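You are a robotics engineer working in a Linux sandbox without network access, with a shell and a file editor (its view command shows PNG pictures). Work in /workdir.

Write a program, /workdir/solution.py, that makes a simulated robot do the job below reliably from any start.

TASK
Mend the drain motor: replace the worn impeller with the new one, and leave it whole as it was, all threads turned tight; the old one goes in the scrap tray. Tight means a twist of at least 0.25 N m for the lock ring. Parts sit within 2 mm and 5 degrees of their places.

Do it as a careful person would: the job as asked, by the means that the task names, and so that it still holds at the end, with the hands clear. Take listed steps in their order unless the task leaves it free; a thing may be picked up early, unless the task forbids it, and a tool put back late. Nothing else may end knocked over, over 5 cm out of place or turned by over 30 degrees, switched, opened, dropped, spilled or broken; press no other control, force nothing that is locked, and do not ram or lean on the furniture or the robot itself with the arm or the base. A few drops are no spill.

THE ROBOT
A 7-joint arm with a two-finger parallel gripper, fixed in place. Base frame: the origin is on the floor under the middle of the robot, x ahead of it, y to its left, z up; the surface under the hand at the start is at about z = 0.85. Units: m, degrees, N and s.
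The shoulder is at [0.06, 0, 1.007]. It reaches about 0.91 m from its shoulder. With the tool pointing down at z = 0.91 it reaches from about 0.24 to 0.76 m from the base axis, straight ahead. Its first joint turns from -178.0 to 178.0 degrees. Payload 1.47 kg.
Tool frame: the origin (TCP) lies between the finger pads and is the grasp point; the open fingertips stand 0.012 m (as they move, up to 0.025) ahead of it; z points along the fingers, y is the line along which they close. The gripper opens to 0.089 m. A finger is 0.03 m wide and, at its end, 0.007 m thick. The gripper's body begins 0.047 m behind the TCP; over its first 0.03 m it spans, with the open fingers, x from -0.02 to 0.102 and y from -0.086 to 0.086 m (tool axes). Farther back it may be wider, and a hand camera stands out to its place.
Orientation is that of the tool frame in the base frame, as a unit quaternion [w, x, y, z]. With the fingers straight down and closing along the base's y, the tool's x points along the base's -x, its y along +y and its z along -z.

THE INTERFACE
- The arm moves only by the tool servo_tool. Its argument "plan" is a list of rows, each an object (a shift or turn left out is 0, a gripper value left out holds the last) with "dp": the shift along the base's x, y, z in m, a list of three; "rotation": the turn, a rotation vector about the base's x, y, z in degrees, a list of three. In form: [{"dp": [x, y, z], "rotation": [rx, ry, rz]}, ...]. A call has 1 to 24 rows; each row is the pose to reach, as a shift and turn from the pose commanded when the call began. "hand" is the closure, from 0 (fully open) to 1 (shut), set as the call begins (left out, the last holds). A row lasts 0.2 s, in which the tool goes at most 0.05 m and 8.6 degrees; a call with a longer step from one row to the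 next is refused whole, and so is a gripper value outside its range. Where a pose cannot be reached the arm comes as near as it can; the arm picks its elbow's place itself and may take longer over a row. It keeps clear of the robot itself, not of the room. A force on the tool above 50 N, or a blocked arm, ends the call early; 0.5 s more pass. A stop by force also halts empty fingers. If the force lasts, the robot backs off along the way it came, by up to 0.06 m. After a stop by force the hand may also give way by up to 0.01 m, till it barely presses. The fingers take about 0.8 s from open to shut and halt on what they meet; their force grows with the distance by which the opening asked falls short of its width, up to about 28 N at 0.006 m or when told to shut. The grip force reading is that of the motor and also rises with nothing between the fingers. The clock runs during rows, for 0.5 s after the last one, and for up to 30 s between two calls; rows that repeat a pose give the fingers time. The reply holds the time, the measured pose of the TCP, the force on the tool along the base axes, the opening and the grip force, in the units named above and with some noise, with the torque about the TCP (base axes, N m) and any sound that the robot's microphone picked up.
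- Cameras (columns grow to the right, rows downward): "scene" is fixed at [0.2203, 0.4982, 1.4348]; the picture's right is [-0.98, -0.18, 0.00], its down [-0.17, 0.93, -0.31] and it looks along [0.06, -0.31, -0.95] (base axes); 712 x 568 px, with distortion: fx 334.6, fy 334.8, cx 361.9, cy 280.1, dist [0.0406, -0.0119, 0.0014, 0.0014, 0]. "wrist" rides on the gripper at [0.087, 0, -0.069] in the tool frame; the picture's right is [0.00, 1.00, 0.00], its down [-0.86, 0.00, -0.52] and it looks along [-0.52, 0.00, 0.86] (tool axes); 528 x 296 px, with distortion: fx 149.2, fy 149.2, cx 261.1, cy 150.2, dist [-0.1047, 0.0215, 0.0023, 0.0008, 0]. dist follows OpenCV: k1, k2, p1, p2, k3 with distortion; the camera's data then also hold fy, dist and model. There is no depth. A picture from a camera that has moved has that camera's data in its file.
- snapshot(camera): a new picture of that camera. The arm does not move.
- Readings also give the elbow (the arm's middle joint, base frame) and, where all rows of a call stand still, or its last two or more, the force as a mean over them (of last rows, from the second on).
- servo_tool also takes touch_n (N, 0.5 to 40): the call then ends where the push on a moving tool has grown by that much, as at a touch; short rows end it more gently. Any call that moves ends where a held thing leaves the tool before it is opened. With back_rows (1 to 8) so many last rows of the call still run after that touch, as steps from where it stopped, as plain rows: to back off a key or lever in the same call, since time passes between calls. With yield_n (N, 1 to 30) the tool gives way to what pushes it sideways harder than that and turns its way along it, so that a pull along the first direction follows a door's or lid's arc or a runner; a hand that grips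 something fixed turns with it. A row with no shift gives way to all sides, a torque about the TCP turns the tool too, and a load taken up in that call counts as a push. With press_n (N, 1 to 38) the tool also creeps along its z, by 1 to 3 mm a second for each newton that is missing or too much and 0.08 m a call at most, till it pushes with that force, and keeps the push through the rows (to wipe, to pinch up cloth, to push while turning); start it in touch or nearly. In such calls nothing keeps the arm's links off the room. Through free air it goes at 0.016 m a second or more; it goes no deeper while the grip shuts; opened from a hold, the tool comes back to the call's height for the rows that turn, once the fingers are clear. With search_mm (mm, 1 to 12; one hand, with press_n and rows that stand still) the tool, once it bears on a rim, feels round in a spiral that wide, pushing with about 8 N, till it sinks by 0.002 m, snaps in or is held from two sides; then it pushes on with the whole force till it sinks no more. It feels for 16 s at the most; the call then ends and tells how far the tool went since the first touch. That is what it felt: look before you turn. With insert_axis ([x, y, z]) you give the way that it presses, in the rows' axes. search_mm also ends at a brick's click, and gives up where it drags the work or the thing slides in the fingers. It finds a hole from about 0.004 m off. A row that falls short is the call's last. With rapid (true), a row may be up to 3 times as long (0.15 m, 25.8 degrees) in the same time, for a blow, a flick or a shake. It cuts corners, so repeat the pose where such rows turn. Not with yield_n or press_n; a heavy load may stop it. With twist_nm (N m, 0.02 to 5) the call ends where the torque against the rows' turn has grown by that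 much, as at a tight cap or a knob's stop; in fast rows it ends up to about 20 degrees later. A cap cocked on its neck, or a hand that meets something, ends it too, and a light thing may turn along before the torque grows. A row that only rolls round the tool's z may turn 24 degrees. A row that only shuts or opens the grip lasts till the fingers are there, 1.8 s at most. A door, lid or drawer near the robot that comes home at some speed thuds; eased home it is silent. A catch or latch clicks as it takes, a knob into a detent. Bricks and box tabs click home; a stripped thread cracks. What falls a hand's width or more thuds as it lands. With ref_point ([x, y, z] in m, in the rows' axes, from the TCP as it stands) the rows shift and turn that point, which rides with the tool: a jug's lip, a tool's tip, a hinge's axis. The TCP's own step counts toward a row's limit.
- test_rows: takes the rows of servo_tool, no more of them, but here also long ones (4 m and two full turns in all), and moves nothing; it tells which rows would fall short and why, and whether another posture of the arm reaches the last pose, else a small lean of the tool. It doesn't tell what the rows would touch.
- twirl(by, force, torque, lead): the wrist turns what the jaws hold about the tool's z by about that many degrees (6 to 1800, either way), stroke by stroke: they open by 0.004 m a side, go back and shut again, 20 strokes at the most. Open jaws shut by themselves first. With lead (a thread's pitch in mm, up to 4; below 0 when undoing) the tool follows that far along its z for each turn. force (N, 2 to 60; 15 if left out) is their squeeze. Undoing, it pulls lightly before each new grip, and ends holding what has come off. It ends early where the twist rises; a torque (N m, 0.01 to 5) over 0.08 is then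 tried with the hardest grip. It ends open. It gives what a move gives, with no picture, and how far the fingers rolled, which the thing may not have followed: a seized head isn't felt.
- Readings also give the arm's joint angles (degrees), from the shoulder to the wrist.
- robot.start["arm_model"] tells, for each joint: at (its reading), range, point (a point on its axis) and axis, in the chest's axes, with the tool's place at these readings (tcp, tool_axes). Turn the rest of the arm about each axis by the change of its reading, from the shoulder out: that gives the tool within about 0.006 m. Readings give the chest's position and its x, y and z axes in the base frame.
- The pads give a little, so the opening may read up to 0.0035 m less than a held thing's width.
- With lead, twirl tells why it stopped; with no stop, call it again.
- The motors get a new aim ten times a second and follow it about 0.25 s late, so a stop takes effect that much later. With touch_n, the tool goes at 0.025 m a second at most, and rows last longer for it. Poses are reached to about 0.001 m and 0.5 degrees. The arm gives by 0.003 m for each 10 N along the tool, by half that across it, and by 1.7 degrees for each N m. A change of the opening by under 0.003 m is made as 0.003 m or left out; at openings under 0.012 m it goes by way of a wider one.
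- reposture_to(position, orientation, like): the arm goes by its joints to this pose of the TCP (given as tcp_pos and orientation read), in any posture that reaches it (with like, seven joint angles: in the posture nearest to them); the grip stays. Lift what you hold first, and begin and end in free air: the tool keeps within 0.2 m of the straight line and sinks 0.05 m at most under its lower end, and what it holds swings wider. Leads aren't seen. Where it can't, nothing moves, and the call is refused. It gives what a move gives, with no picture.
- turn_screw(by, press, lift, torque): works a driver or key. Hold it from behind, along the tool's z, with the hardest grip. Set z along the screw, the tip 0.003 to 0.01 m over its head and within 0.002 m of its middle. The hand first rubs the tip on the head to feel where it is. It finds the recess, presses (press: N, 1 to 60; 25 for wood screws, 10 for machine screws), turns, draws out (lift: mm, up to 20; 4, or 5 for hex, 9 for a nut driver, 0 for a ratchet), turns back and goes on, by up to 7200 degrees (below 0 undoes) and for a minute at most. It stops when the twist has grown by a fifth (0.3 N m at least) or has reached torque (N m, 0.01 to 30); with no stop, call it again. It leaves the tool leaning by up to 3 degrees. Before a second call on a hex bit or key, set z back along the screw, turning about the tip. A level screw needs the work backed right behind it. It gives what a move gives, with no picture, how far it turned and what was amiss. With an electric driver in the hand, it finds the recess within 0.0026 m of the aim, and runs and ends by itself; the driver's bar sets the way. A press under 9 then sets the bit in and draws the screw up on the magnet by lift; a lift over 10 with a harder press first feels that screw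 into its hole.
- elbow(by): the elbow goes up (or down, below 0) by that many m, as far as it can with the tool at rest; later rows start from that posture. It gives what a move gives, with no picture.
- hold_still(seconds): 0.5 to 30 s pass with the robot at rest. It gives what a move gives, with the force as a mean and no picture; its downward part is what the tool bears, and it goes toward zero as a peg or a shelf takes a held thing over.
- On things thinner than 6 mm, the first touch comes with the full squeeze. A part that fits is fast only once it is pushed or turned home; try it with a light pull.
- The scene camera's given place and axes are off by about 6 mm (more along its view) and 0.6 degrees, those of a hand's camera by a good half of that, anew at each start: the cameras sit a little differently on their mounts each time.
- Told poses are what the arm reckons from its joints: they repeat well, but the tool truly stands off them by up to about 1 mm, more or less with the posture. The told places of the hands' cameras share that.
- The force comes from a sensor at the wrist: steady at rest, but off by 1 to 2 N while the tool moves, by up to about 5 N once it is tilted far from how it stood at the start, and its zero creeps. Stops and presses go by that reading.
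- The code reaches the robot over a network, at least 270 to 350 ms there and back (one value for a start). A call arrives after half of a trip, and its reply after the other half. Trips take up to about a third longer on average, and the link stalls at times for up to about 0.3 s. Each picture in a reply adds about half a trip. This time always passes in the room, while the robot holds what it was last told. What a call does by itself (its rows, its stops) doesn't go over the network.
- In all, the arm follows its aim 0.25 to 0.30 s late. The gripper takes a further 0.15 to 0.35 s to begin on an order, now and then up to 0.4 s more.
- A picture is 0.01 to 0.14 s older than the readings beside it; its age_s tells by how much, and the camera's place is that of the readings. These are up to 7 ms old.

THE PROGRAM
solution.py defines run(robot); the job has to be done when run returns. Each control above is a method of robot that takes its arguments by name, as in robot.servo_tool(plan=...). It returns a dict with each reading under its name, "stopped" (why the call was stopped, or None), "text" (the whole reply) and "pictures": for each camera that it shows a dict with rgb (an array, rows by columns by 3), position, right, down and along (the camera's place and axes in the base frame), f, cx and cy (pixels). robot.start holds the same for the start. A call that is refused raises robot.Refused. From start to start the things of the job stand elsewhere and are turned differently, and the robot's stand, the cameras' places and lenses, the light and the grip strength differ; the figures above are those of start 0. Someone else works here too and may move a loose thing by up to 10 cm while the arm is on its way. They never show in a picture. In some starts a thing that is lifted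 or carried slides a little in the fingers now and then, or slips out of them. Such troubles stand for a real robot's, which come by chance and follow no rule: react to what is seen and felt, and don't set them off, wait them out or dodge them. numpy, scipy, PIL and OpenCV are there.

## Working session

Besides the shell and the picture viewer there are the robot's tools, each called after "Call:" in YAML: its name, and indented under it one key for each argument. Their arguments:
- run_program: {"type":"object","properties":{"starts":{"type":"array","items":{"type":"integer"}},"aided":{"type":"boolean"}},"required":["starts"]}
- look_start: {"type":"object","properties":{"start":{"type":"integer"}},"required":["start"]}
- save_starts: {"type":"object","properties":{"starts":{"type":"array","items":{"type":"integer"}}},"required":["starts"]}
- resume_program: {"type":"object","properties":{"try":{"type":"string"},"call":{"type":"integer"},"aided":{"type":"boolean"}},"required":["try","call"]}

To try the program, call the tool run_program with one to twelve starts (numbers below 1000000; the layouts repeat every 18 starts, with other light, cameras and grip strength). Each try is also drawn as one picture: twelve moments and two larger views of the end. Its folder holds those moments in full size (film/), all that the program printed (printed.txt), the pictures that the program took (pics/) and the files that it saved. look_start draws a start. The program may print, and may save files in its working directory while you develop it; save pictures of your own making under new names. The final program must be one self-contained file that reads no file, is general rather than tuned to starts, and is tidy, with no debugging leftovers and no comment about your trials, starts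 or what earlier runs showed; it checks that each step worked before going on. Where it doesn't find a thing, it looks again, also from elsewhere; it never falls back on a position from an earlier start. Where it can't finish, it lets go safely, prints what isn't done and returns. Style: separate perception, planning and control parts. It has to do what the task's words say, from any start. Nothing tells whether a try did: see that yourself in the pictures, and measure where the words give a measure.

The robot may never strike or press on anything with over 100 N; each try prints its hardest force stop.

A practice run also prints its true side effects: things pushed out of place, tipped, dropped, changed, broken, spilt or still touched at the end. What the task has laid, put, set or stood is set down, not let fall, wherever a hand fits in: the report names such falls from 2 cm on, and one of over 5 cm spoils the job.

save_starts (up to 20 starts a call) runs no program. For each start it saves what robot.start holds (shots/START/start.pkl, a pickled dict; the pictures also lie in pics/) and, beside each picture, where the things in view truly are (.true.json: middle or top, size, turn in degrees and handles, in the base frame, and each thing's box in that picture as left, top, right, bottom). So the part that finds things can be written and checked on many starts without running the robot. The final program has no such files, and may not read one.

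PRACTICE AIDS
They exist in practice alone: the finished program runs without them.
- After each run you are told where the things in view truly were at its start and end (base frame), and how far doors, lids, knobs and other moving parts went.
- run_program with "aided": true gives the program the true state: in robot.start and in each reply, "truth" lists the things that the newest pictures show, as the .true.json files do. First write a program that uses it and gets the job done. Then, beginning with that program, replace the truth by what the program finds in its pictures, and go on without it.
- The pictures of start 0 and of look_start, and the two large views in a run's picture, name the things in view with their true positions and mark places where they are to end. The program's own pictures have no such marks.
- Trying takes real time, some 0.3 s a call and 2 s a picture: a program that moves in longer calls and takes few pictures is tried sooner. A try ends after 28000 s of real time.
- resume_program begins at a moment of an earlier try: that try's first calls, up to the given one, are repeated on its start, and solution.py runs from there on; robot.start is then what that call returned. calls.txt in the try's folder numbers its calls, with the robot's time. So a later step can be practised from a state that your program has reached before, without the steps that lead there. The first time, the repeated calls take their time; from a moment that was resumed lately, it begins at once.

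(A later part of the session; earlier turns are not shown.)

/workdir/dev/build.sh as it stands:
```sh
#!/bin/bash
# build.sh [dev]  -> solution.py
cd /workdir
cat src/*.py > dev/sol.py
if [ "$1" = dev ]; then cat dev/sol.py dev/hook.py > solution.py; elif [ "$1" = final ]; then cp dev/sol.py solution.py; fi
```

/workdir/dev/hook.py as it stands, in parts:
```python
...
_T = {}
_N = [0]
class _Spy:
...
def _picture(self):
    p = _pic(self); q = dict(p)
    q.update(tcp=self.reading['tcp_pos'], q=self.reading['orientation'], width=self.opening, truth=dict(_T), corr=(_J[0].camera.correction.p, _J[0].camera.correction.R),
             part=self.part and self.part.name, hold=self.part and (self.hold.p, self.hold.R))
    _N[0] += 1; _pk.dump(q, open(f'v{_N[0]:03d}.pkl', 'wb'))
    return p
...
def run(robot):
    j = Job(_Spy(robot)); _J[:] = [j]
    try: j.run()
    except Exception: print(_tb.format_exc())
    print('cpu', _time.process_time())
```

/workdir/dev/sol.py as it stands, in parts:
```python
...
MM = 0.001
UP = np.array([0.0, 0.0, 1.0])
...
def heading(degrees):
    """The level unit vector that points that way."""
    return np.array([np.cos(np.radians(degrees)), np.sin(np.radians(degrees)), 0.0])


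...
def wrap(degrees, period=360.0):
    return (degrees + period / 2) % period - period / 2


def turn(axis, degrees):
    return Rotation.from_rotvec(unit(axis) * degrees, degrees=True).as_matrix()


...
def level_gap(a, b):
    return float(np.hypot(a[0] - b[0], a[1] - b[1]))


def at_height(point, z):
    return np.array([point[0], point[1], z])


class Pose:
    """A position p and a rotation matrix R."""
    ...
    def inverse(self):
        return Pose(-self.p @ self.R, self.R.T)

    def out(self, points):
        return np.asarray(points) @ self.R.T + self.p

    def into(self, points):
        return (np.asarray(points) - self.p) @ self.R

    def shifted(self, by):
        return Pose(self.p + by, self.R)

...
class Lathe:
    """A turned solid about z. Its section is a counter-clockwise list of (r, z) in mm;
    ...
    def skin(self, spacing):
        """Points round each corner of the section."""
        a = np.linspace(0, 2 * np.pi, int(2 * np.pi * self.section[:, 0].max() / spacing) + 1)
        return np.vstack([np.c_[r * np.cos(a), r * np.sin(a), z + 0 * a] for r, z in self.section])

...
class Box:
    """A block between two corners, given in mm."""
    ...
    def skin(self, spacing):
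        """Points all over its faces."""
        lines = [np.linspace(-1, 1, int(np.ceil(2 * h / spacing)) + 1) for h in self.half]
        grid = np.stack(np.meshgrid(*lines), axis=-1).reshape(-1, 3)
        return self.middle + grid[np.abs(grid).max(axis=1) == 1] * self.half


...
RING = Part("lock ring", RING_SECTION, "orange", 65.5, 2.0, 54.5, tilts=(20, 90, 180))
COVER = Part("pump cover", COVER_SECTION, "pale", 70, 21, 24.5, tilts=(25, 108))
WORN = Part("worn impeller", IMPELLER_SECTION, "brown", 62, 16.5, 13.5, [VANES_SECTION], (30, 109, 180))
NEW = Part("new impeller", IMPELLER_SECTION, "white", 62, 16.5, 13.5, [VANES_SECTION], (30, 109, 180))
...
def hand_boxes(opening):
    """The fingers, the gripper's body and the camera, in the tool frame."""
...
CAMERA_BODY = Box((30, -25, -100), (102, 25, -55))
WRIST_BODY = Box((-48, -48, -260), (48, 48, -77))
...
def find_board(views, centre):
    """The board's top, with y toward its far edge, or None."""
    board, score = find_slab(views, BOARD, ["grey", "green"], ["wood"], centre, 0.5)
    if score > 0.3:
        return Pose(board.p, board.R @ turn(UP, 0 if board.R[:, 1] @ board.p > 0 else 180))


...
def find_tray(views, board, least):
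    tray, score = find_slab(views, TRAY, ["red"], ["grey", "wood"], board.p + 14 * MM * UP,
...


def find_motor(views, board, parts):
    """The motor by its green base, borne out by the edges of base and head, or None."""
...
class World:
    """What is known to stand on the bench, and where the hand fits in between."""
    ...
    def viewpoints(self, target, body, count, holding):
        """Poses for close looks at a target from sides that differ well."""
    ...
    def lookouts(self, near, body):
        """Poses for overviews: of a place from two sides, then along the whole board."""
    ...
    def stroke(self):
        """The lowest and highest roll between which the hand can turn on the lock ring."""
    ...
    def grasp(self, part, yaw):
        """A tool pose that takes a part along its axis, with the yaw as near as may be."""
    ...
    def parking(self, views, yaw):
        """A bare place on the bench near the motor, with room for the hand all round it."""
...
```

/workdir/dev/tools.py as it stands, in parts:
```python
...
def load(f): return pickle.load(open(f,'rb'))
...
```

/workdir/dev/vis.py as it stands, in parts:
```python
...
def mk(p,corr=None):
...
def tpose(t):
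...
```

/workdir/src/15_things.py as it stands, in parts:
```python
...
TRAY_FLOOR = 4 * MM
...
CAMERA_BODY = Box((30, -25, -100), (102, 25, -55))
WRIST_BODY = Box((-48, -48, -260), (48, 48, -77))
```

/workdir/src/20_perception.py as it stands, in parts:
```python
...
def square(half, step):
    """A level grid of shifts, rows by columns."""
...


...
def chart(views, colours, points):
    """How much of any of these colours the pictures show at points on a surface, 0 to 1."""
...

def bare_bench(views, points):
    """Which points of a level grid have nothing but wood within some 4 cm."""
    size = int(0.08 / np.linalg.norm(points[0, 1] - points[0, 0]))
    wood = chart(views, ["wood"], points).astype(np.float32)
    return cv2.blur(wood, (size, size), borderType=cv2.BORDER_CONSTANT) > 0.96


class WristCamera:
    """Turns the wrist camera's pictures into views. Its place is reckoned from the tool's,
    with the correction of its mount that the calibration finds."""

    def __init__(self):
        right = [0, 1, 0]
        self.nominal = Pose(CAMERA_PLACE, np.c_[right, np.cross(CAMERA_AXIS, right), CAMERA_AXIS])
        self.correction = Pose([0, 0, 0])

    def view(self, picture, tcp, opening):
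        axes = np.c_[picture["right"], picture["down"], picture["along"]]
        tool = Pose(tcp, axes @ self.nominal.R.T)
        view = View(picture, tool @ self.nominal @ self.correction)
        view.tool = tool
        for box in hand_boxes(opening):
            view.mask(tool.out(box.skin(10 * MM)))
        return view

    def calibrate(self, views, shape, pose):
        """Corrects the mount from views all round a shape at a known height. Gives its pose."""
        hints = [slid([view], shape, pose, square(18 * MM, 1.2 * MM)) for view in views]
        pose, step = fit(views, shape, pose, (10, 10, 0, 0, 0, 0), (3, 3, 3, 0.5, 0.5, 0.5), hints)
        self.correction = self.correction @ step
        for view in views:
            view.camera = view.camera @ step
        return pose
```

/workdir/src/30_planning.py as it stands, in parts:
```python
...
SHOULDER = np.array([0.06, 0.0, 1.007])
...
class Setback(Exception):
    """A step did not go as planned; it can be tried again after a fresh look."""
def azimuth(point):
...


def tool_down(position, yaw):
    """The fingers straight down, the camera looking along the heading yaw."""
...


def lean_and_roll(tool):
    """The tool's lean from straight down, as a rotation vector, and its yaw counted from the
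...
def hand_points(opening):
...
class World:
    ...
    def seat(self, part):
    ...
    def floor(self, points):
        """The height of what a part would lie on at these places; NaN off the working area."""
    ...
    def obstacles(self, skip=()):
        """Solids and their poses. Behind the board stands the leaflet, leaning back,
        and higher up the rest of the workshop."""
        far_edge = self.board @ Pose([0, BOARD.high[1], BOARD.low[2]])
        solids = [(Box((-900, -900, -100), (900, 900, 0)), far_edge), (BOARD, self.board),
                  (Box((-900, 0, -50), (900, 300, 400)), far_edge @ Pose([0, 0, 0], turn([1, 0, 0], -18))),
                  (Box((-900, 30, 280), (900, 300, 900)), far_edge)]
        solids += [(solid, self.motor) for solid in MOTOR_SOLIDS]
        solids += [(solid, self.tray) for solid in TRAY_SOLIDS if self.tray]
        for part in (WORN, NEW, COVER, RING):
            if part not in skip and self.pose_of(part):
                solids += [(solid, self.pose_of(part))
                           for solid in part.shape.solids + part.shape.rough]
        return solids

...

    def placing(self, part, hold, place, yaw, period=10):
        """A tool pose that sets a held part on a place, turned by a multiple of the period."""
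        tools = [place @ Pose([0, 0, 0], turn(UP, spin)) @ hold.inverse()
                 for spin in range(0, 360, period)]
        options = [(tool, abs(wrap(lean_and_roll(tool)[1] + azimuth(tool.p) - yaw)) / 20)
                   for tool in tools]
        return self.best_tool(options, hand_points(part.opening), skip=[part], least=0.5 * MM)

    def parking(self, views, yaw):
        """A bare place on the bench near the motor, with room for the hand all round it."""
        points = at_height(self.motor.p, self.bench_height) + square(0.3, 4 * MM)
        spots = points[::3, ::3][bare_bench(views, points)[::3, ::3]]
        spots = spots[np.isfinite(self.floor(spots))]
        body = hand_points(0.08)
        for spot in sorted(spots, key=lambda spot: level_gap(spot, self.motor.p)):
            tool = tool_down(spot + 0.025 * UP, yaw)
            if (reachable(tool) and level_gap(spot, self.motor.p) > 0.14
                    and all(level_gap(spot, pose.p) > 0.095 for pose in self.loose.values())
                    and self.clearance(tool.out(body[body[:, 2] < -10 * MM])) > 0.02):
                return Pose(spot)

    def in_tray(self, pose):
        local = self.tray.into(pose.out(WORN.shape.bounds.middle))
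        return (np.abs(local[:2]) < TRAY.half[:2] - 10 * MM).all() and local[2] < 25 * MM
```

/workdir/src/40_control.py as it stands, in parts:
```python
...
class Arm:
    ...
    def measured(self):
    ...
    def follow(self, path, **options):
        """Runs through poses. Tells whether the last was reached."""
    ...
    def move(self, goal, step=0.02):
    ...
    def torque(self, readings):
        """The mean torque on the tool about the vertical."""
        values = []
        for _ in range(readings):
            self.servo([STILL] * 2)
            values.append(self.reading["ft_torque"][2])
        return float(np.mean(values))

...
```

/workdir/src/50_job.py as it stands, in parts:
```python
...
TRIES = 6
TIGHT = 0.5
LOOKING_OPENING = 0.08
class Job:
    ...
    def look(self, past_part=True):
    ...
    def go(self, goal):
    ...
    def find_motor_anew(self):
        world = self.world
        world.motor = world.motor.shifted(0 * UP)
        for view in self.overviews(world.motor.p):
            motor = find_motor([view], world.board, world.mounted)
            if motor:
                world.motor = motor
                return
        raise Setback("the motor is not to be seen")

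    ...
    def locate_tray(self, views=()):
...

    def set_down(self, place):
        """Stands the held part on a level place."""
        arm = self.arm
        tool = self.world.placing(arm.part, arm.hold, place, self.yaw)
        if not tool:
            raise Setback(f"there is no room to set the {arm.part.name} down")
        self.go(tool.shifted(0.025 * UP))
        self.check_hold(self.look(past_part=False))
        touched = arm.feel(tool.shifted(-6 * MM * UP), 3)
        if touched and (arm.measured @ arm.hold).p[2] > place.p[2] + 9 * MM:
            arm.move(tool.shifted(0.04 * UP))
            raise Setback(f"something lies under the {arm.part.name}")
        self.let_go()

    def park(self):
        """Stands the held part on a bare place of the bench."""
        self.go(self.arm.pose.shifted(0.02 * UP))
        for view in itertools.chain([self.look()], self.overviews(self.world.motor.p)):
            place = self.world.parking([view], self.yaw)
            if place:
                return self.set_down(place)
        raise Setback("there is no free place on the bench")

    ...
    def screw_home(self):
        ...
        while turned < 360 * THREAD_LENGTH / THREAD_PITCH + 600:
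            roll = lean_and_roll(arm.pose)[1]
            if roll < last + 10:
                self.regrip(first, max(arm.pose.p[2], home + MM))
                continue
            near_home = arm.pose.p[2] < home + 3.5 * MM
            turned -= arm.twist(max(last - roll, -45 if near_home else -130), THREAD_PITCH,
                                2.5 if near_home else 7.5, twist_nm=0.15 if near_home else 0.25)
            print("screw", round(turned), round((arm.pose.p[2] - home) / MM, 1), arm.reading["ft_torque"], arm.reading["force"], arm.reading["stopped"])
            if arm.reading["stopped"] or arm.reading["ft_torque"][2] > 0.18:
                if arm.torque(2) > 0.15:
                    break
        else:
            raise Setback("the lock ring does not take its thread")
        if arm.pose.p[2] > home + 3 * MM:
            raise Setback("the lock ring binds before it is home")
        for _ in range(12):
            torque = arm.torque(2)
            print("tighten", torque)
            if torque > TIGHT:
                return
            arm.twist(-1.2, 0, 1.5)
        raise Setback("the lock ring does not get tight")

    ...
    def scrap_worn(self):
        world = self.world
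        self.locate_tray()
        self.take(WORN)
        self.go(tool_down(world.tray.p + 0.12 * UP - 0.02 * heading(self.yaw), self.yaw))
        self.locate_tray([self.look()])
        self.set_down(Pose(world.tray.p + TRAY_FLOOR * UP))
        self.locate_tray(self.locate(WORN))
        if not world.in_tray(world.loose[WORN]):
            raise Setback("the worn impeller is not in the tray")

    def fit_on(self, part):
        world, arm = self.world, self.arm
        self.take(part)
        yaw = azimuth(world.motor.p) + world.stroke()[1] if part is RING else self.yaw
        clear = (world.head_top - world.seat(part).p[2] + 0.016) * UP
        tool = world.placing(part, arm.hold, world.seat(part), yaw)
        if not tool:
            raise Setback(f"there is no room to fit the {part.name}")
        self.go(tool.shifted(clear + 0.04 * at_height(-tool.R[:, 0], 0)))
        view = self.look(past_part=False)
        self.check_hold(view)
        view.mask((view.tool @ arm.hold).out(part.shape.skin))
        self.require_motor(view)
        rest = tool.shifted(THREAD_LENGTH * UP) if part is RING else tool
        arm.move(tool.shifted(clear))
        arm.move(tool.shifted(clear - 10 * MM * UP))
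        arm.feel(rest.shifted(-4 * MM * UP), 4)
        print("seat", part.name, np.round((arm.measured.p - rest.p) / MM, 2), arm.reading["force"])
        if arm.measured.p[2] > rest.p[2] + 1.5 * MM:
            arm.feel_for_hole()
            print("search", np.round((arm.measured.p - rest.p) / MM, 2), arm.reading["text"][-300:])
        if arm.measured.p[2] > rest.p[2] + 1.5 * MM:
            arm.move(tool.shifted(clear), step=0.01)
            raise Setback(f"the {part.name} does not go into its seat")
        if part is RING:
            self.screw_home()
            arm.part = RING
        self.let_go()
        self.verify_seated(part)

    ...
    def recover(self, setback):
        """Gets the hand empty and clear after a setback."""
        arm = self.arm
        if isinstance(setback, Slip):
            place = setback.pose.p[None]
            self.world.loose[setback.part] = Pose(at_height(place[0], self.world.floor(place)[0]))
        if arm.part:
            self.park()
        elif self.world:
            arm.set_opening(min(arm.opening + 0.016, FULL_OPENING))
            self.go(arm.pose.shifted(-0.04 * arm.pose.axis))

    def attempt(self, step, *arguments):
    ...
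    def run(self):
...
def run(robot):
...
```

```bash
cd /workdir; python - <<'E'
import sys,glob,json; sys.path.insert(0,'dev')
from vis import *
seen={}
for f in sorted(glob.glob('runs/013_start*/v*.pkl')):
    p=load(f); T=p['truth']
    if 'drain motor board' not in T: continue
    b=T['drain motor board']; B=Pose([*b['centre'][:2],0.85],turn(UP,-45))
    for n,t in T.items():
        if 'centre' in t and n not in('worn impeller','new impeller','lock ring','pump cover'): seen[(f[5:15],n)]=(np.round(B.into(t['centre']),3).tolist(),t['size'],t.get('yaw'),t.get('foot_top_z'),t.get('handles'))
for k,v in seen.items():
    if k[0].endswith('4'): print(k[1],v)
E
python - <<'E'
import cv2,glob
im=cv2.imread('/workdir/runs/013_start3/film.png'); print(im.shape); cv2.imwrite('/workdir/tmp/a.png',cv2.resize(im,None,fx=0.8,fy=0.8,interpolation=cv2.INTER_AREA))
E
```

```text
(1000, 1280, 3)Traceback (most recent call last):
  File "<stdin>", line 9, in <module>
KeyError: 'size'
```

View /workdir/tmp/a.png

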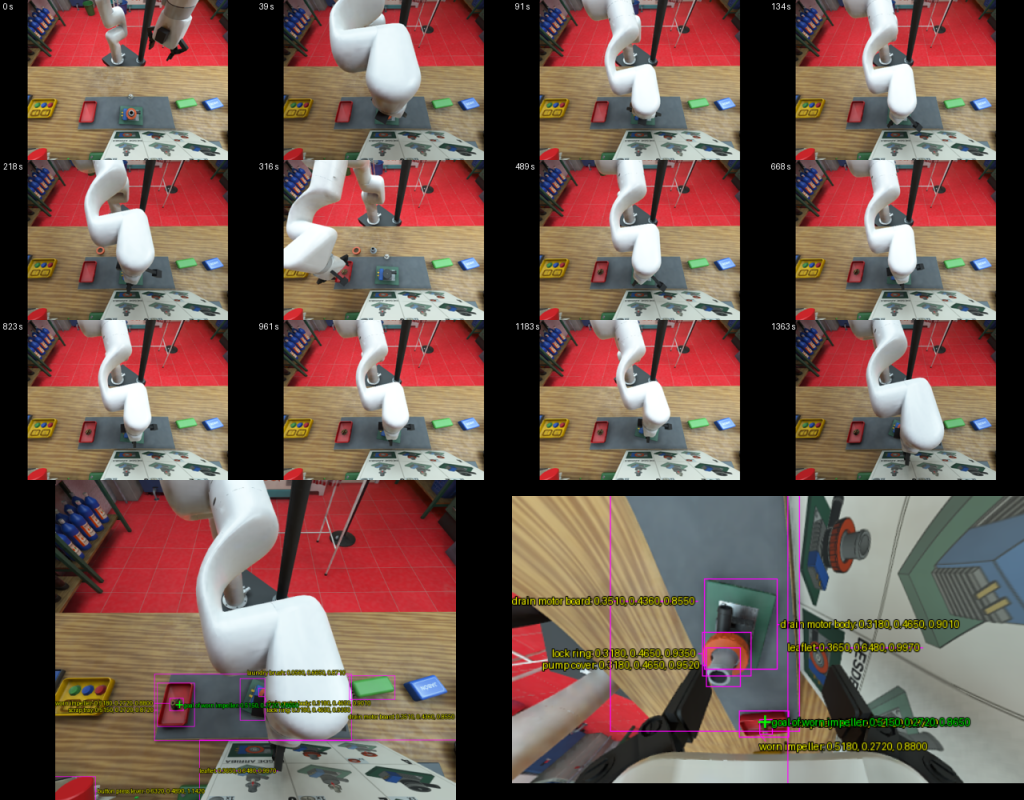

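```bash
cd /workdir; tail -32 runs/013_start3/calls.txt | cut -c1-230 | head -22; python - <<'E'
import sys,glob,json; sys.path.insert(0,'dev')
from vis import *
seen={}
for f in sorted(glob.glob('runs/013_start4/v*.pkl')):
    p=load(f); T=p['truth']
    if 'drain motor board' not in T: continue
    b=T['drain motor board']; B=Pose([*b['centre'][:2],0.85],turn(UP,-45))
    for n,t in T.items():
        if 'centre' in t and n not in('worn impeller','new impeller','lock ring','pump cover'): seen[n]=(np.round(B.into(t['centre']),3).tolist(),{k:v for k,v in t.items() if k not in('name','centre','box','tilt')})
for k,v in seen.items(): print(k,str(v)[:250])
for k in range(64,74):
    p=load(f'runs/013_start3/v{k:03d}.pkl'); print(k,p['tcp'],p['q'],p['width'],p['truth']['drain motor body']['centre'])
E
```

```text
752 1281.6 s servo_tool
753 1282.0 s snapshot
754 1285.7 s servo_tool
755 1286.0 s snapshot
756 1291.1 s servo_tool
757 1298.0 s servo_tool
758 1300.1 s servo_tool
759 1301.2 s servo_tool
760 1303.3 s servo_tool
761 1305.9 s servo_tool
762 1306.3 s snapshot
763 1311.5 s servo_tool
764 1311.9 s snapshot
765 1319.8 s servo_tool
766 1320.1 s snapshot
767 1323.6 s servo_tool
768 1324.0 s snapshot
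769 1329.4 s servo_tool
770 1331.3 s servo_tool
771 1331.7 s snapshot
772 1337.9 s servo_tool
773 1338.3 s snapshot
drain motor body ([-0.061, -0.0, 0.051], {'size': [0.14, 0.1, 0.08], 'yaw': -53.0, 'foot_top_z': [0.861, 0.941]})
leaflet ([-0.133, 0.173, 0.147], {'size': [0.42, 0.121, 0.295], 'yaw': -45.0, 'foot_top_z': [0.85, 1.145]})
drain motor board ([0.0, 0.0, 0.005], {'size': [0.56, 0.19, 0.011], 'yaw': -43.0, 'foot_top_z': [0.85, 0.861]})
laundry brush ([-0.363, -0.034, 0.021], {'size': [0.12, 0.05, 0.042], 'yaw': -35.0, 'foot_top_z': [0.85, 0.892]})
scrap tray ([0.168, 0.071, 0.022], {'size': [0.08, 0.12, 0.022], 'yaw': -39.0, 'foot_top_z': [0.861, 0.883]})
button press lever ([0.168, 0.249, 0.292], {'handles': [[0.684, 0.33, 1.2]], 'moves': 'turns', 'axis': [0.71, -0.71, 0.0], 'pivot': [0.824, 0.47, 1.04], 'now': -0.0, 'shut_open': [0.0, 45.0]})
press ram ([0.137, 0.256, 0.148], {'moves': 'slides', 'axis': [0.0, 0.0, -1.0], 'now': -0.0, 'shut_open': [0.0, 0.052]})
ultrasonic timer ([0.382, 0.214, 0.046], {'handles': [[0.859, 0.202, 0.896]], 'moves': 'turns', 'axis': [0.71, 0.71, 0.0], 'pivot': [0.873, 0.216, 0.896], 'now': 0.0, 'shut_open': [0.0, 270.0]})
button blank ([0.537, -0.033, 0.009], {'size': [0.03, 0.029, 0.011], 'yaw': -45.0, 'foot_top_z': [0.854, 0.865]})
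belt buckle ([0.507, 0.012, 0.007], {'size': [0.051, 0.036, 0.006], 'yaw': -45.0, 'foot_top_z': [0.854, 0.86]})
button tray ([0.537, -0.013, 0.012], {'size': [0.15, 0.11, 0.025], 'yaw': -45.0, 'foot_top_z': [0.85, 0.875]})
64 [0.3305, 0.445, 1.0685] [0.0, 0.433, 0.901, 0.003] 0.08 [0.309, 0.47, 0.901]
65 [0.3033, 0.4015, 0.9423] [0.001, 0.663, 0.748, 0.001] 0.08 [0.309, 0.47, 0.901]
66 [0.2991, 0.4399, 0.9445] [-0.001, -0.314, 0.949, 0.002] 0.0888 [0.309, 0.47, 0.901]
67 [0.3033, 0.4006, 0.9445] [-0.001, 0.668, 0.744, -0.003] 0.0888 [0.318, 0.465, 0.901]
68 [0.2913, 0.4364, 1.0712] [0.0, -0.19, 0.982, -0.001] 0.0888 [0.318, 0.465, 0.901]
69 [0.3359, 0.4776, 0.9612] [0.0, 0.088, 0.996, -0.003] 0.0888 [0.318, 0.465, 0.901]
70 [0.3357, 0.4773, 0.9619] [0.003, 0.999, 0.044, 0.001] 0.0888 [0.318, 0.465, 0.901]
71 [0.2875, 0.4284, 0.9522] [0.001, 0.831, 0.556, 0.0] 0.0888 [0.318, 0.465, 0.901]
72 [0.3033, 0.4646, 0.9522] [-0.001, 0.067, 0.998, -0.001] 0.0888 [0.318, 0.465, 0.901]
73 [0.343, 0.5132, 1.0325] [0.0, -0.31, 0.951, 0.001] 0.0888 [0.318, 0.465, 0.901]
```

```bash
cd /workdir; python - <<'E'
def sub(f,*pairs):
    s=open(f).read()
    for a,b in zip(pairs[::2],pairs[1::2]):
        assert a in s,(f,a)
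        s=s.replace(a,b)
    open(f,'w').write(s)
open('dev/sub.py','w').write('''def sub(f,*pairs):
    f='/workdir/'+f
    s=open(f).read()
    for a,b in zip(pairs[::2],pairs[1::2]):
        assert a in s,(f,a)
        s=s.replace(a,b)
    open(f,'w').write(s)
def between(f,a,b,new):
    f='/workdir/'+f
    s=open(f).read(); i=s.index(a); j=s.index(b,i) if b else len(s)
    open(f,'w').write(s[:i]+new+s[j:])
''')
sub('src/15_things.py',"WRIST_BODY = Box((-48, -48, -260), (48, 48, -77))","WRIST_BODY = Lathe([(45, -80), (48, -130), (52, -180), (52, -230), (52, -280), (0, -280)][::-1])")
sub('src/30_planning.py',"Box((-900, 30, 280), (900, 300, 900))","Box((-900, 50, 300), (900, 300, 900))")
sub('src/40_control.py',"The mean torque on the tool about the vertical.","The mean clockwise torque that the tool puts on what it grips.","values.append(self.reading","values.append(-self.reading")
sub('src/50_job.py','arm.reading["ft_torque"][2] > 0.18','arm.reading["ft_torque"][2] < -0.15',
'''                if arm.torque(2) > 0.15:
                    break''','''                if arm.torque(2) > 0.08:
                    break''',
'''        for _ in range(12):
            torque = arm.torque(2)''','''        arm.follow([arm.pose.shifted(-2 * MM * UP)])
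        for _ in range(12):
            torque = arm.torque(2)''',
'print("tighten", torque)','print("tighten", round(torque, 2), arm.reading["force"], round(lean_and_roll(arm.measured)[1], 1))',
"TIGHT = 0.5","TIGHT = 0.45",
'''        self.go(tool_down(world.tray.p + 0.12 * UP - 0.02 * heading(self.yaw), self.yaw))
        self.locate_tray([self.look()])
        self.set_down(Pose(world.tray.p + TRAY_FLOOR * UP))''','''        self.go(self.plan_placing(world.tray_places()).shifted(0.06 * UP))
        self.locate_tray([self.look()])
        self.set_down(world.tray_places())''',
'''    def set_down(self, place):
        """Stands the held part on a level place."""
        arm = self.arm
        tool = self.world.placing(arm.part, arm.hold, place, self.yaw)
        if not tool:
            raise Setback(f"there is no room to set the {arm.part.name} down")
''','''    def plan_placing(self, places, yaw=None):
        arm = self.arm
        tool = self.world.placing(arm.part, arm.hold, places, self.yaw if yaw is None else yaw)
        if not tool:
            raise Setback(f"there is no room to put the {arm.part.name} down")
        return tool

    def set_down(self, places):
        """Stands the held part on the handiest of some level places."""
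        arm = self.arm
        tool = self.plan_placing(places)
''',"> place.p[2] + 9 * MM","> places[0].p[2] + 9 * MM","return self.set_down(place)","return self.set_down([place])",
'''        tool = world.placing(part, arm.hold, world.seat(part), yaw)
        if not tool:
            raise Setback(f"there is no room to fit the {part.name}")
''','''        tool = self.plan_placing([world.seat(part)], yaw)
''',
'''            self.go(arm.pose.shifted(-0.04 * arm.pose.axis))
''','''            arm.move(arm.pose.shifted(-0.04 * arm.pose.axis))
            arm.move(Pose(at_height(arm.pose.p, max(arm.pose.p[2], self.world.head_top + 0.03)), arm.pose.R))
            self.find_motor_anew()
''',"        world.motor = world.motor.shifted(0 * UP)\n","",
'''            print("screw", round(turned), round((arm.pose.p[2] - home) / MM, 1), arm.reading["ft_torque"], arm.reading["force"], arm.reading["stopped"])
''','''            if arm.reading["stopped"]: print("screw", round(turned), round((arm.pose.p[2] - home) / MM, 1), arm.reading["ft_torque"], arm.reading["force"])
''')
sub('src/30_planning.py','''    def placing(self, part, hold, place, yaw, period=10):
        """A tool pose that sets a held part on a place, turned by a multiple of the period."""
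        tools = [place @ Pose([0, 0, 0], turn(UP, spin)) @ hold.inverse()
                 for spin in range(0, 360, period)]
        options = [(tool, abs(wrap(lean_and_roll(tool)[1] + azimuth(tool.p) - yaw)) / 20)
                   for tool in tools]
''','''    def placing(self, part, hold, places, yaw, period=10):
        """A tool pose that sets a held part on one of the places (the earlier, the better),
        turned about its axis by a multiple of the period."""
        options = []
        for (rank, place), spin in itertools.product(enumerate(places), range(0, 360, period)):
            tool = place @ Pose([0, 0, 0], turn(UP, spin)) @ hold.inverse()
            off = wrap(lean_and_roll(tool)[1] + azimuth(tool.p) - yaw)
            options.append((tool, abs(off) / 20 + 2 * rank))
''','''    def in_tray(''','''    def tray_places(self):
        return [Pose(self.tray.out([0, y, TRAY_FLOOR])) for y in (0, 0.022, -0.022)]

    def in_tray(''',
'''        points = at_height(self.motor.p, self.bench_height) + square(0.3, 4 * MM)
        spots = points[::3, ::3][bare_bench(views, points)[::3, ::3]]
        spots = spots[np.isfinite(self.floor(spots))]
        body = hand_points(0.08)
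        for spot in sorted(spots, key=lambda spot: level_gap(spot, self.motor.p)):
''','''        spots = np.vstack([bare_spots(views, at_height(self.motor.p, self.bench_height), "wood"),
                           bare_spots(views, self.motor.p, "grey")])
        spots = spots[np.abs(self.floor(spots) - spots[:, 2]) < 2 * MM]
        body = hand_points(0.08)
        for spot in sorted(spots, key=lambda spot: level_gap(spot, self.motor.p)
                           + 2 * max(0, abs(level_gap(spot, SHOULDER) - 0.47) - 0.1)):
''')
s=open('src/20_perception.py').read()
a=s.index('def bare_bench'); b=s.index('class WristCamera')
s=s[:a]+'''def bare_spots(views, centre, colour):
    """Places round centre, on its level, that have nothing but one colour within some 4 cm."""
    points = centre + square(0.3, 4 * MM)
    shown = chart(views, [colour], points).astype(np.float32)
    bare = cv2.blur(shown, (21, 21), borderType=cv2.BORDER_CONSTANT) > 0.97
    return points[::3, ::3][bare[::3, ::3]]


'''+s[b:]
open('src/20_perception.py','w').write(s)
sub('dev/hook.py','''    _N[0] += 1;''','''    if self.part and self.part.name in _T:
        t = _T[self.part.name]; d = (self.measured.into(t['centre']) - self.hold.out(self.part.shape.bounds.middle)) / MM
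        if np.abs(d).max() > 1.6 or t['tilt'] > 2: print('   true hold', self.part.name, d, t['tilt'], 'v', _N[0] + 1)
    for n, t in _T.items():
        if 'centre' in t and n in ('drain motor body', 'scrap tray', 'new impeller', 'worn impeller', 'pump cover', 'lock ring'):
            o = _L.get(n)
            if o is not None and level_gap(o, t['centre']) > 0.004 and not (self.part and self.part.name == n): print('   true moved', n, (np.array(t['centre']) - o) / MM, 'tilt', t['tilt'], 'v', _N[0] + 1)
            _L[n] = None if self.part and self.part.name == n else np.array(t['centre'])
    _N[0] += 1;''',"_N = [0]","_N = [0]; _L = {}",
'''    try: j.run()
    except Exception: print(_tb.format_exc())
    print('cpu', _time.process_time())''','''    import io, contextlib
    buf = open('log.txt', 'w', buffering=1)
    with contextlib.redirect_stdout(buf):
        try: j.run()
        except Exception: print(_tb.format_exc())
        print('cpu', _time.process_time())
    print(open('log.txt').read().split('\\n')[-3][:200])''')
E
cat > dev/lg.sh <<'E'
#!/bin/bash
# lg.sh RUN : the notable lines of each log
for d in /workdir/runs/$1_*; do echo "== $(basename $d) $(grep '^\[' $d/log.txt | tail -1 | cut -d' ' -f1,2)"; grep -E "${2:-true|Setback|!|Not done|Error|line |search|mended}" $d/log.txt | cut -c1-${3:-170} | head -${4:-25}; done
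E
chmod +x dev/lg.sh; dev/build.sh dev; python -c "import solution"
```

```text
(no output)
```

Call:
run_program:
  starts: [0,4,6,7,8,9]
  aided: true

```text
start 0: the program ran to its end; ended at 3 s after 2 calls; force stops 0; side effects: none; picture: runs/014_start0/film.png
truly, at the start (base frame, m): drain motor body middle [0.419, 0.479, 0.901], turned -62.0 degrees; new impeller middle [0.454, 0.348, 0.876], turned -135.0 degrees; pump cover middle [0.419, 0.479, 0.952], turned -62.0 degrees; lock ring middle [0.419, 0.479, 0.935], turned -62.0 degrees; worn impeller middle [0.419, 0.479, 0.938], turned -62.0 degrees; scrap top [0.576, 0.342, 0.865], turned -44.0 degrees; drain motor board middle [0.409, 0.502, 0.855], turned -44.0 degrees; scrap tray middle [0.576, 0.342, 0.872], turned -44.0 degrees; leaflet middle [0.436, 0.719, 0.997], turned -45.0 degrees
truly, at the end (base frame, m): drain motor body middle [0.419, 0.479, 0.901], turned -62.0 degrees; new impeller middle [0.454, 0.348, 0.876], turned -135.0 degrees; pump cover middle [0.419, 0.479, 0.952], turned -62.0 degrees; lock ring middle [0.419, 0.479, 0.935], turned -62.0 degrees; worn impeller middle [0.419, 0.479, 0.938], turned -62.0 degrees; scrap top [0.576, 0.342, 0.865], turned -44.0 degrees; drain motor board middle [0.409, 0.502, 0.855], turned -44.0 degrees; scrap tray middle [0.576, 0.342, 0.872], turned -44.0 degrees

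start 4: the program ran to its end; ended at 3 s after 2 calls; force stops 0; side effects: none; picture: runs/014_start4/film.png
truly, at the start (base frame, m): drain motor body middle [0.4, 0.369, 0.901], turned -53.0 degrees; new impeller middle [0.512, 0.133, 0.876], turned -90.0 degrees; pump cover middle [0.4, 0.369, 0.952], turned -53.0 degrees; lock ring middle [0.4, 0.369, 0.935], turned -53.0 degrees; scrap top [0.612, 0.258, 0.865], turned -39.0 degrees; leaflet middle [0.471, 0.542, 0.997], turned -45.0 degrees; drain motor board middle [0.443, 0.326, 0.855], turned -43.0 degrees; laundry brush middle [0.162, 0.559, 0.871], turned -35.0 degrees; scrap tray middle [0.612, 0.258, 0.872], turned -39.0 degrees; button press lever middle [0.738, 0.383, 1.142], turned to -0.0 degrees (shut 0.0, open 45.0); press ram middle [0.721, 0.41, 0.998], slid to -0.0 (shut 0.0, open 0.052)
truly, at the end (base frame, m): drain motor body middle [0.4, 0.369, 0.901], turned -53.0 degrees; new impeller middle [0.512, 0.133, 0.876], turned -90.0 degrees; pump cover middle [0.4, 0.369, 0.952], turned -53.0 degrees; lock ring middle [0.4, 0.369, 0.935], turned -53.0 degrees; scrap top [0.612, 0.258, 0.865], turned -39.0 degrees; drain motor board middle [0.443, 0.326, 0.855], turned -43.0 degrees; leaflet middle [0.471, 0.542, 0.997], turned -45.0 degrees; scrap tray middle [0.612, 0.258, 0.872], turned -39.0 degrees; laundry brush middle [0.162, 0.559, 0.871], turned -35.0 degrees; button press lever middle [0.738, 0.383, 1.142], turned to -0.0 degrees (shut 0.0, open 45.0); press ram middle [0.721, 0.41, 0.998], slid to -0.0 (shut 0.0, open 0.052)
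truly, parts that move: button press lever turns from 0 (shut) to 45 (open) degrees: -0 at the start, -0 to -0 on the way, -0 at the end; press ram slides from 0 (shut) to 52 (open) mm: -0 at the start, -0 to -0 on the way, -0 at the end

start 6: the program ran to its end; ended at 3 s after 2 calls; force stops 0; side effects: none; picture: runs/014_start6/film.png
truly, at the start (base frame, m): drain motor body middle [0.381, 0.378, 0.901], turned -66.0 degrees; new impeller middle [0.472, 0.286, 0.876], turned 59.0 degrees; pump cover middle [0.381, 0.378, 0.952], turned -66.0 degrees; lock ring middle [0.381, 0.378, 0.935], turned -66.0 degrees; scrap top [0.534, 0.23, 0.865], turned -47.0 degrees; drain motor board middle [0.374, 0.398, 0.855], turned -47.0 degrees; leaflet middle [0.436, 0.648, 0.997], turned -45.0 degrees; laundry brush middle [0.127, 0.665, 0.871], turned -35.0 degrees; sealer arm middle [0.48, 0.727, 1.021], turned to -28.0 degrees (shut -28.0, open 0.0); scrap tray middle [0.534, 0.23, 0.872], turned -47.0 degrees; sealer heat dial middle [0.517, 0.644, 0.886], turned to 0.0 degrees (shut 0.0, open 240.0)
truly, at the end (base frame, m): drain motor body middle [0.381, 0.378, 0.901], turned -66.0 degrees; new impeller middle [0.472, 0.286, 0.876], turned 59.0 degrees; pump cover middle [0.381, 0.378, 0.952], turned -66.0 degrees; lock ring middle [0.381, 0.378, 0.935], turned -66.0 degrees; scrap top [0.534, 0.23, 0.865], turned -47.0 degrees; drain motor board middle [0.374, 0.398, 0.855], turned -47.0 degrees; scrap tray middle [0.534, 0.23, 0.872], turned -47.0 degrees; leaflet middle [0.436, 0.648, 0.997], turned -45.0 degrees; button press lever middle [0.703, 0.489, 1.142], turned to -0.0 degrees (shut 0.0, open 45.0)
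truly, parts that move: sealer arm turns from -28 (shut) to 0 (open) degrees: -28 at the start, -28 to -28 on the way, -28 at the end; sealer heat dial turns from 0 (shut) to 240 (open) degrees: 0 at the start, 0 to 0 on the way, 0 at the end; button press lever turns from 0 (shut) to 45 (open) degrees: -0 at the start, -0 to -0 on the way, -0 at the end

start 7: the program ran to its end; ended at 3 s after 2 calls; force stops 0; side effects: none; picture: runs/014_start7/film.png
truly, at the start (base frame, m): drain motor body middle [0.319, 0.45, 0.901], turned -35.0 degrees; new impeller middle [0.367, 0.27, 0.876], turned -3.0 degrees; pump cover middle [0.319, 0.45, 0.952], turned -35.0 degrees; lock ring middle [0.319, 0.45, 0.935], turned -35.0 degrees; worn impeller middle [0.319, 0.45, 0.938], turned -35.0 degrees; scrap top [0.48, 0.217, 0.865], turned 144.0 degrees; drain motor board middle [0.358, 0.386, 0.855], turned -46.0 degrees; leaflet middle [0.4, 0.613, 0.997], turned -45.0 degrees; laundry brush middle [0.092, 0.629, 0.871], turned -35.0 degrees
truly, at the end (base frame, m): drain motor body middle [0.319, 0.45, 0.901], turned -35.0 degrees; new impeller middle [0.367, 0.27, 0.876], turned -3.0 degrees; pump cover middle [0.319, 0.45, 0.952], turned -35.0 degrees; lock ring middle [0.319, 0.45, 0.935], turned -35.0 degrees; worn impeller middle [0.319, 0.45, 0.938], turned -35.0 degrees; scrap top [0.48, 0.217, 0.865], turned 144.0 degrees; drain motor board middle [0.358, 0.386, 0.855], turned -46.0 degrees; leaflet middle [0.4, 0.613, 0.997], turned -45.0 degrees; scrap tray middle [0.48, 0.217, 0.872], turned 144.0 degrees; laundry brush middle [0.092, 0.629, 0.871], turned -35.0 degrees; sealer arm middle [0.445, 0.692, 1.021], turned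 to -28.0 degrees (shut -28.0, open 0.0); button press lever middle [0.668, 0.454, 1.142], turned to -0.0 degrees (shut 0.0, open 45.0); press ram middle [0.65, 0.481, 0.998], slid to -0.0 (shut 0.0, open 0.052)
truly, parts that move: sealer arm turns from -28 (shut) to 0 (open) degrees: -28 at the start, -28 to -28 on the way, -28 at the end; button press lever turns from 0 (shut) to 45 (open) degrees: -0 at the start, -0 to -0 on the way, -0 at the end; press ram slides from 0 (shut) to 52 (open) mm: -0 at the start, -0 to -0 on the way, -0 at the end

start 8: the program ran to its end; ended at 4 s after 2 calls; force stops 0; side effects: none; picture: runs/014_start8/film.png
truly, at the start (base frame, m): drain motor body middle [0.411, 0.403, 0.901], turned -50.0 degrees; new impeller middle [0.554, 0.355, 0.876], turned 15.0 degrees; pump cover middle [0.411, 0.403, 0.952], turned -50.0 degrees; lock ring middle [0.411, 0.403, 0.935], turned -50.0 degrees; scrap top [0.561, 0.253, 0.865], turned -46.0 degrees; scrap tray middle [0.561, 0.253, 0.872], turned -46.0 degrees; drain motor board middle [0.401, 0.422, 0.855], turned -46.0 degrees
truly, at the end (base frame, m): drain motor body middle [0.411, 0.403, 0.901], turned -50.0 degrees; new impeller middle [0.554, 0.355, 0.876], turned 15.0 degrees; pump cover middle [0.411, 0.403, 0.952], turned -50.0 degrees; lock ring middle [0.411, 0.403, 0.935], turned -50.0 degrees; scrap top [0.561, 0.253, 0.865], turned -46.0 degrees; drain motor board middle [0.401, 0.422, 0.855], turned -46.0 degrees; scrap tray middle [0.561, 0.253, 0.872], turned -46.0 degrees; leaflet middle [0.436, 0.648, 0.997], turned -45.0 degrees; button press lever middle [0.703, 0.489, 1.142], turned to -0.0 degrees (shut 0.0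, open 45.0)
truly, parts that move: button press lever turns from 0 (shut) to 45 (open) degrees: -0 at the start, -0 to -0 on the way, -0 at the end

start 9: the program ran to its end; ended at 4 s after 2 calls; force stops 0; side effects: none; picture: runs/014_start9/film.png
truly, at the start (base frame, m): drain motor body middle [0.324, 0.372, 0.901], turned -59.0 degrees; new impeller middle [0.289, 0.496, 0.876], turned -131.0 degrees; pump cover middle [0.324, 0.372, 0.952], turned -59.0 degrees; lock ring middle [0.324, 0.372, 0.935], turned -59.0 degrees; scrap top [0.479, 0.236, 0.865], turned -45.0 degrees; scrap tray middle [0.479, 0.236, 0.872], turned -45.0 degrees; button press lever middle [0.597, 0.454, 1.142], turned to -0.0 degrees (shut 0.0, open 45.0); button blank middle [0.629, 0.021, 0.859], turned -45.0 degrees; belt buckle middle [0.668, 0.046, 0.857], turned -45.0 degrees; button blank middle [0.658, -0.007, 0.859], turned -45.0 degrees
truly, at the end (base frame, m): drain motor body middle [0.324, 0.372, 0.901], turned -59.0 degrees; new impeller middle [0.289, 0.496, 0.876], turned -131.0 degrees; pump cover middle [0.324, 0.372, 0.952], turned -59.0 degrees; lock ring middle [0.324, 0.372, 0.935], turned -59.0 degrees; scrap top [0.479, 0.236, 0.865], turned -45.0 degrees; drain motor board middle [0.315, 0.4, 0.855], turned -45.0 degrees; scrap tray middle [0.479, 0.236, 0.872], turned -45.0 degrees; leaflet middle [0.33, 0.613, 0.997], turned -45.0 degrees; button press lever middle [0.597, 0.454, 1.142], turned to -0.0 degrees (shut 0.0, open 45.0); press ram middle [0.58, 0.481, 0.998], slid to -0.0 (shut 0.0, open 0.052); sealer arm middle [0.374, 0.692, 1.021], turned to -28.0 degrees (shut -28.0, open 0.0)
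truly, parts that move: button press lever turns from 0 (shut) to 45 (open) degrees: -0 at the start, -0 to -0 on the way, -0 at the end; press ram slides from 0 (shut) to 52 (open) mm: -0 at the start, -0 to -0 on the way, -0 at the end; sealer arm turns from -28 (shut) to 0 (open) degrees: -28 at the start, -28 to -28 on the way, -28 at the end
```

```bash
cd /workdir; tail -12 runs/014_start0/log.txt | cut -c1-200
```

```text
  File "solution.py", line 1145, in calibrate
    if reachable(tool) and world.clearance(tool.out(arm.body())) > 8 * MM:
                                                    ~~~~~~~~^^
  File "solution.py", line 984, in body
    return np.vstack([hand_points(self.opening)] + carried)
                      ~~~~~~~~~~~^^^^^^^^^^^^^^
  File "solution.py", line 745, in hand_points
    return np.vstack([box.skin(10 * MM if box.high[2] > 0 else 22 * MM)
                                          ^^^^^^^^
AttributeError: 'Lathe' object has no attribute 'high'

cpu 2.586551488
```

```bash
cd /workdir; python - <<'E'
import sys; sys.path.insert(0,'dev')
from sub import *
between('src/30_planning.py','def hand_points','class World','''def hand_points(opening):
    """Points all over the hand and the wrist, in the tool frame."""
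    return np.vstack([box.skin(10 * MM if box.high[2] > 0 else 22 * MM)
                      for box in hand_boxes(opening) + [CAMERA_BODY]] + [WRIST_BODY.skin(25 * MM)])


''')
E
dev/build.sh dev; wc -l src/*; python -m pyflakes dev/sol.py 2>&1 | head -3; cat > tmp/t4.py <<'E'
import sys,glob,json; sys.path.insert(0,'dev')
from vis import *
for s in range(18):
    st=load(f'shots/{s}/start.pkl'); p=dict(st['pictures']['wrist']); p['tcp']=st['tcp_pos']; p['width']=0.089
    T={t['name']:t for f in glob.glob(f'shots/{s}/pics/*.true.json') for t in json.load(open(f))['things']}
    v=mk(p); b=find_board([v],at_height(st['tcp_pos'],0.861)); w=World(b,find_motor([v],b,[WORN,COVER,RING])); w.tray=find_tray([v],b,0.4)
    w.loose[NEW]=tpose(T['new impeller']); yaw=azimuth(w.motor.p)-70; t0=time.time()
    roll=lambda t: t and round(lean_and_roll(t)[1])
    g=w.grasp(NEW,yaw); hold=g.inverse()@w.loose[NEW]
    pk=w.parking([v],yaw); w.loose[RING]=pk; pk2=w.parking([v],yaw)
    vp=w.viewpoints(w.loose[NEW].p+0.03*UP,hand_points(0.08),2,False)
    print(s,w.stroke(),'grasp',roll(g),'tray',roll(w.placing(WORN,hold,w.tray_places(),yaw)),'park',[(np.round(b.into(k.p)*100).astype(int).tolist()[:2],round(level_gap(k.p,SHOULDER),2)) for k in (pk,pk2)],'views',[(roll(t),round(t.p[2],3)) for t in vp],len(list(w.lookouts(w.motor.p,hand_points(0.08)))),'%.1f'%(time.time()-t0))
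E
python tmp/t4.py
```

```text
  239 src/10_geometry.py
   76 src/15_things.py
  374 src/20_perception.py
  256 src/30_planning.py
  119 src/40_control.py
  427 src/50_job.py
 1491 total
python3.13: No module named pyflakes
0 (-144, -24) grasp -69 tray -46 park [([-5, -13], 0.48), ([5, -16], 0.45)] views [(-55, np.float64(0.931)), (-145, np.float64(0.931))] 6 0.1
1 (-144, -24) grasp -85 tray -52 park [([16, -14], 0.37), ([26, -14], 0.43)] views [(-70, np.float64(0.931)), (-160, np.float64(0.951))] 6 0.1
2 (-144, -24) grasp -54 tray -34 park [([6, -1], 0.45), ([-8, -15], 0.35)] views [(-25, np.float64(0.917)), (-115, np.float64(0.917))] 6 0.1
3 (-144, -24) grasp -73 tray -45 park [([-16, -4], 0.54), ([11, 1], 0.52)] views [(-25, np.float64(0.931)), (-115, np.float64(0.931))] 6 0.1
4 (-144, -24) grasp -39 tray -47 park [([-21, 0], 0.52), ([8, -3], 0.49)] views [(-25, np.float64(0.931)), (-115, np.float64(0.931))] 6 0.1
5 (-144, -24) grasp -56 tray -42 park [([0, -13], 0.38), ([-15, 0], 0.55)] views [(-25, np.float64(0.931)), (-115, np.float64(0.931))] 6 0.1
6 (-144, -24) grasp -46 tray -46 park [([-4, -14], 0.38), ([-13, -2], 0.52)] views [(-25, np.float64(0.931)), (-115, np.float64(0.931))] 6 0.1
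7 (-144, -24) grasp -51 tray -34 park [([-20, -4], 0.51), ([-9, -13], 0.38)] views [(-25, np.float64(0.931)), (-115, np.float64(0.931))] 6 0.1
8 (-144, -24) grasp -337 tray -53 park [([-4, -13], 0.42), ([-13, -2], 0.56)] views [(-26, np.float64(0.931)), (-111, np.float64(0.951))] 6 0.3
9 (-144, -24) grasp -21 tray -43 park [([2, -16], 0.31), ([14, -15], 0.32)] views [(-55, np.float64(0.931)), (-142, np.float64(0.931))] 6 0.2
10 (-144, -24) grasp -53 tray -38 park [([-14, -15], 0.47), ([-3, -16], 0.42)] views [(-25, np.float64(0.931)), (-115, np.float64(0.931))] 6 0.1
11 (-144, -24) grasp -23 tray -48 park [([-22, -4], 0.51), ([-9, -14], 0.37)] views [(-25, np.float64(0.931)), (-111, np.float64(0.931))] 6 0.2
12 (-144, -24) grasp -55 tray -52 park [([-8, -4], 0.48), ([6, -14], 0.39)] views [(-25, np.float64(0.931)), (-115, np.float64(0.931))] 6 0.1
13 (-144, -24) grasp -33 tray -42 park [([-3, -15], 0.46), ([10, -5], 0.57)] views [(-25, np.float64(0.931)), (-112, np.float64(0.931))] 6 0.2
14 (-144, -24) grasp -32 tray -40 park [([-15, -3], 0.46), ([-16, -14], 0.37)] views [(-25, np.float64(0.931)), (-111, np.float64(0.931))] 6 0.2
15 (-144, -24) grasp -65 tray -41 park [([-8, -14], 0.48), ([11, -4], 0.58)] views [(-25, np.float64(0.918)), (-115, np.float64(0.918))] 6 0.1
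16 (-144, -24) grasp -49 tray -38 park [([-21, 1], 0.49), ([2, -13], 0.35)] views [(-25, np.float64(0.931)), (-115, np.float64(0.931))] 6 0.1
17 (-144, -24) grasp -36 tray -43 park [([-11, -1], 0.48), ([-3, -15], 0.33)] views [(-40, np.float64(0.931)), (-220, np.float64(0.931))] 6 0.2
```

```bash
cd /workdir; sed -i 's/cv2.blur(shown, (21, 21), borderType=cv2.BORDER_CONSTANT) > 0.97/cv2.blur(shown, (25, 25), borderType=cv2.BORDER_CONSTANT) > 0.985/; s/within some 4 cm/within 5 cm/' src/20_perception.py; dev/build.sh dev; python tmp/t4.py | cut -d' ' -f1,8-16 | head -18 | tr '\n' ';'
```

```text
0 park [([2, -16], 0.45), ([-8, -15], 0.48)] views [(-55,;1 park [([18, -16], 0.36), ([28, -16], 0.43)] views [(-70,;2 park [([6, -1], 0.45), ([-6, -15], 0.34)] views [(-25,;3 park [([11, 1], 0.52), ([-17, -3], 0.55)] views [(-25,;4 park [([-21, 0], 0.52), ([8, -3], 0.49)] views [(-25,;5 park [([-3, -15], 0.37), ([7, -15], 0.36)] views [(-25,;6 park [([-13, -2], 0.52), ([-6, -16], 0.37)] views [(-25,;7 park [([-13, -15], 0.38), ([-23, -15], 0.44)] views [(-25,;8 park [([3, -15], 0.39), ([-13, -2], 0.56)] views [(-26,;9 park [([4, -16], 0.31), ([20, -15], 0.32)] views [(-55,;10 park [([-9, -17], 0.43), ([8, 1], 0.56)] views [(-25,;11 park [([-15, -16], 0.37), ([-5, -15], 0.36)] views [(-25,;12 park [([-9, 1], 0.53), ([6, -15], 0.38)] views [(-25,;13 park [([-4, -16], 0.45), ([6, -16], 0.45)] views [(-25,;14 park [([-15, -3], 0.46), ([-14, -15], 0.35)] views [(-25,;15 park [([-7, -16], 0.47), ([11, -2], 0.6)] views [(-25,;16 park [([-21, 1], 0.49), ([9, -14], 0.37)] views [(-25,;17 park [([-11, -1], 0.48), ([0, -15], 0.31)] views [(-40,;
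```

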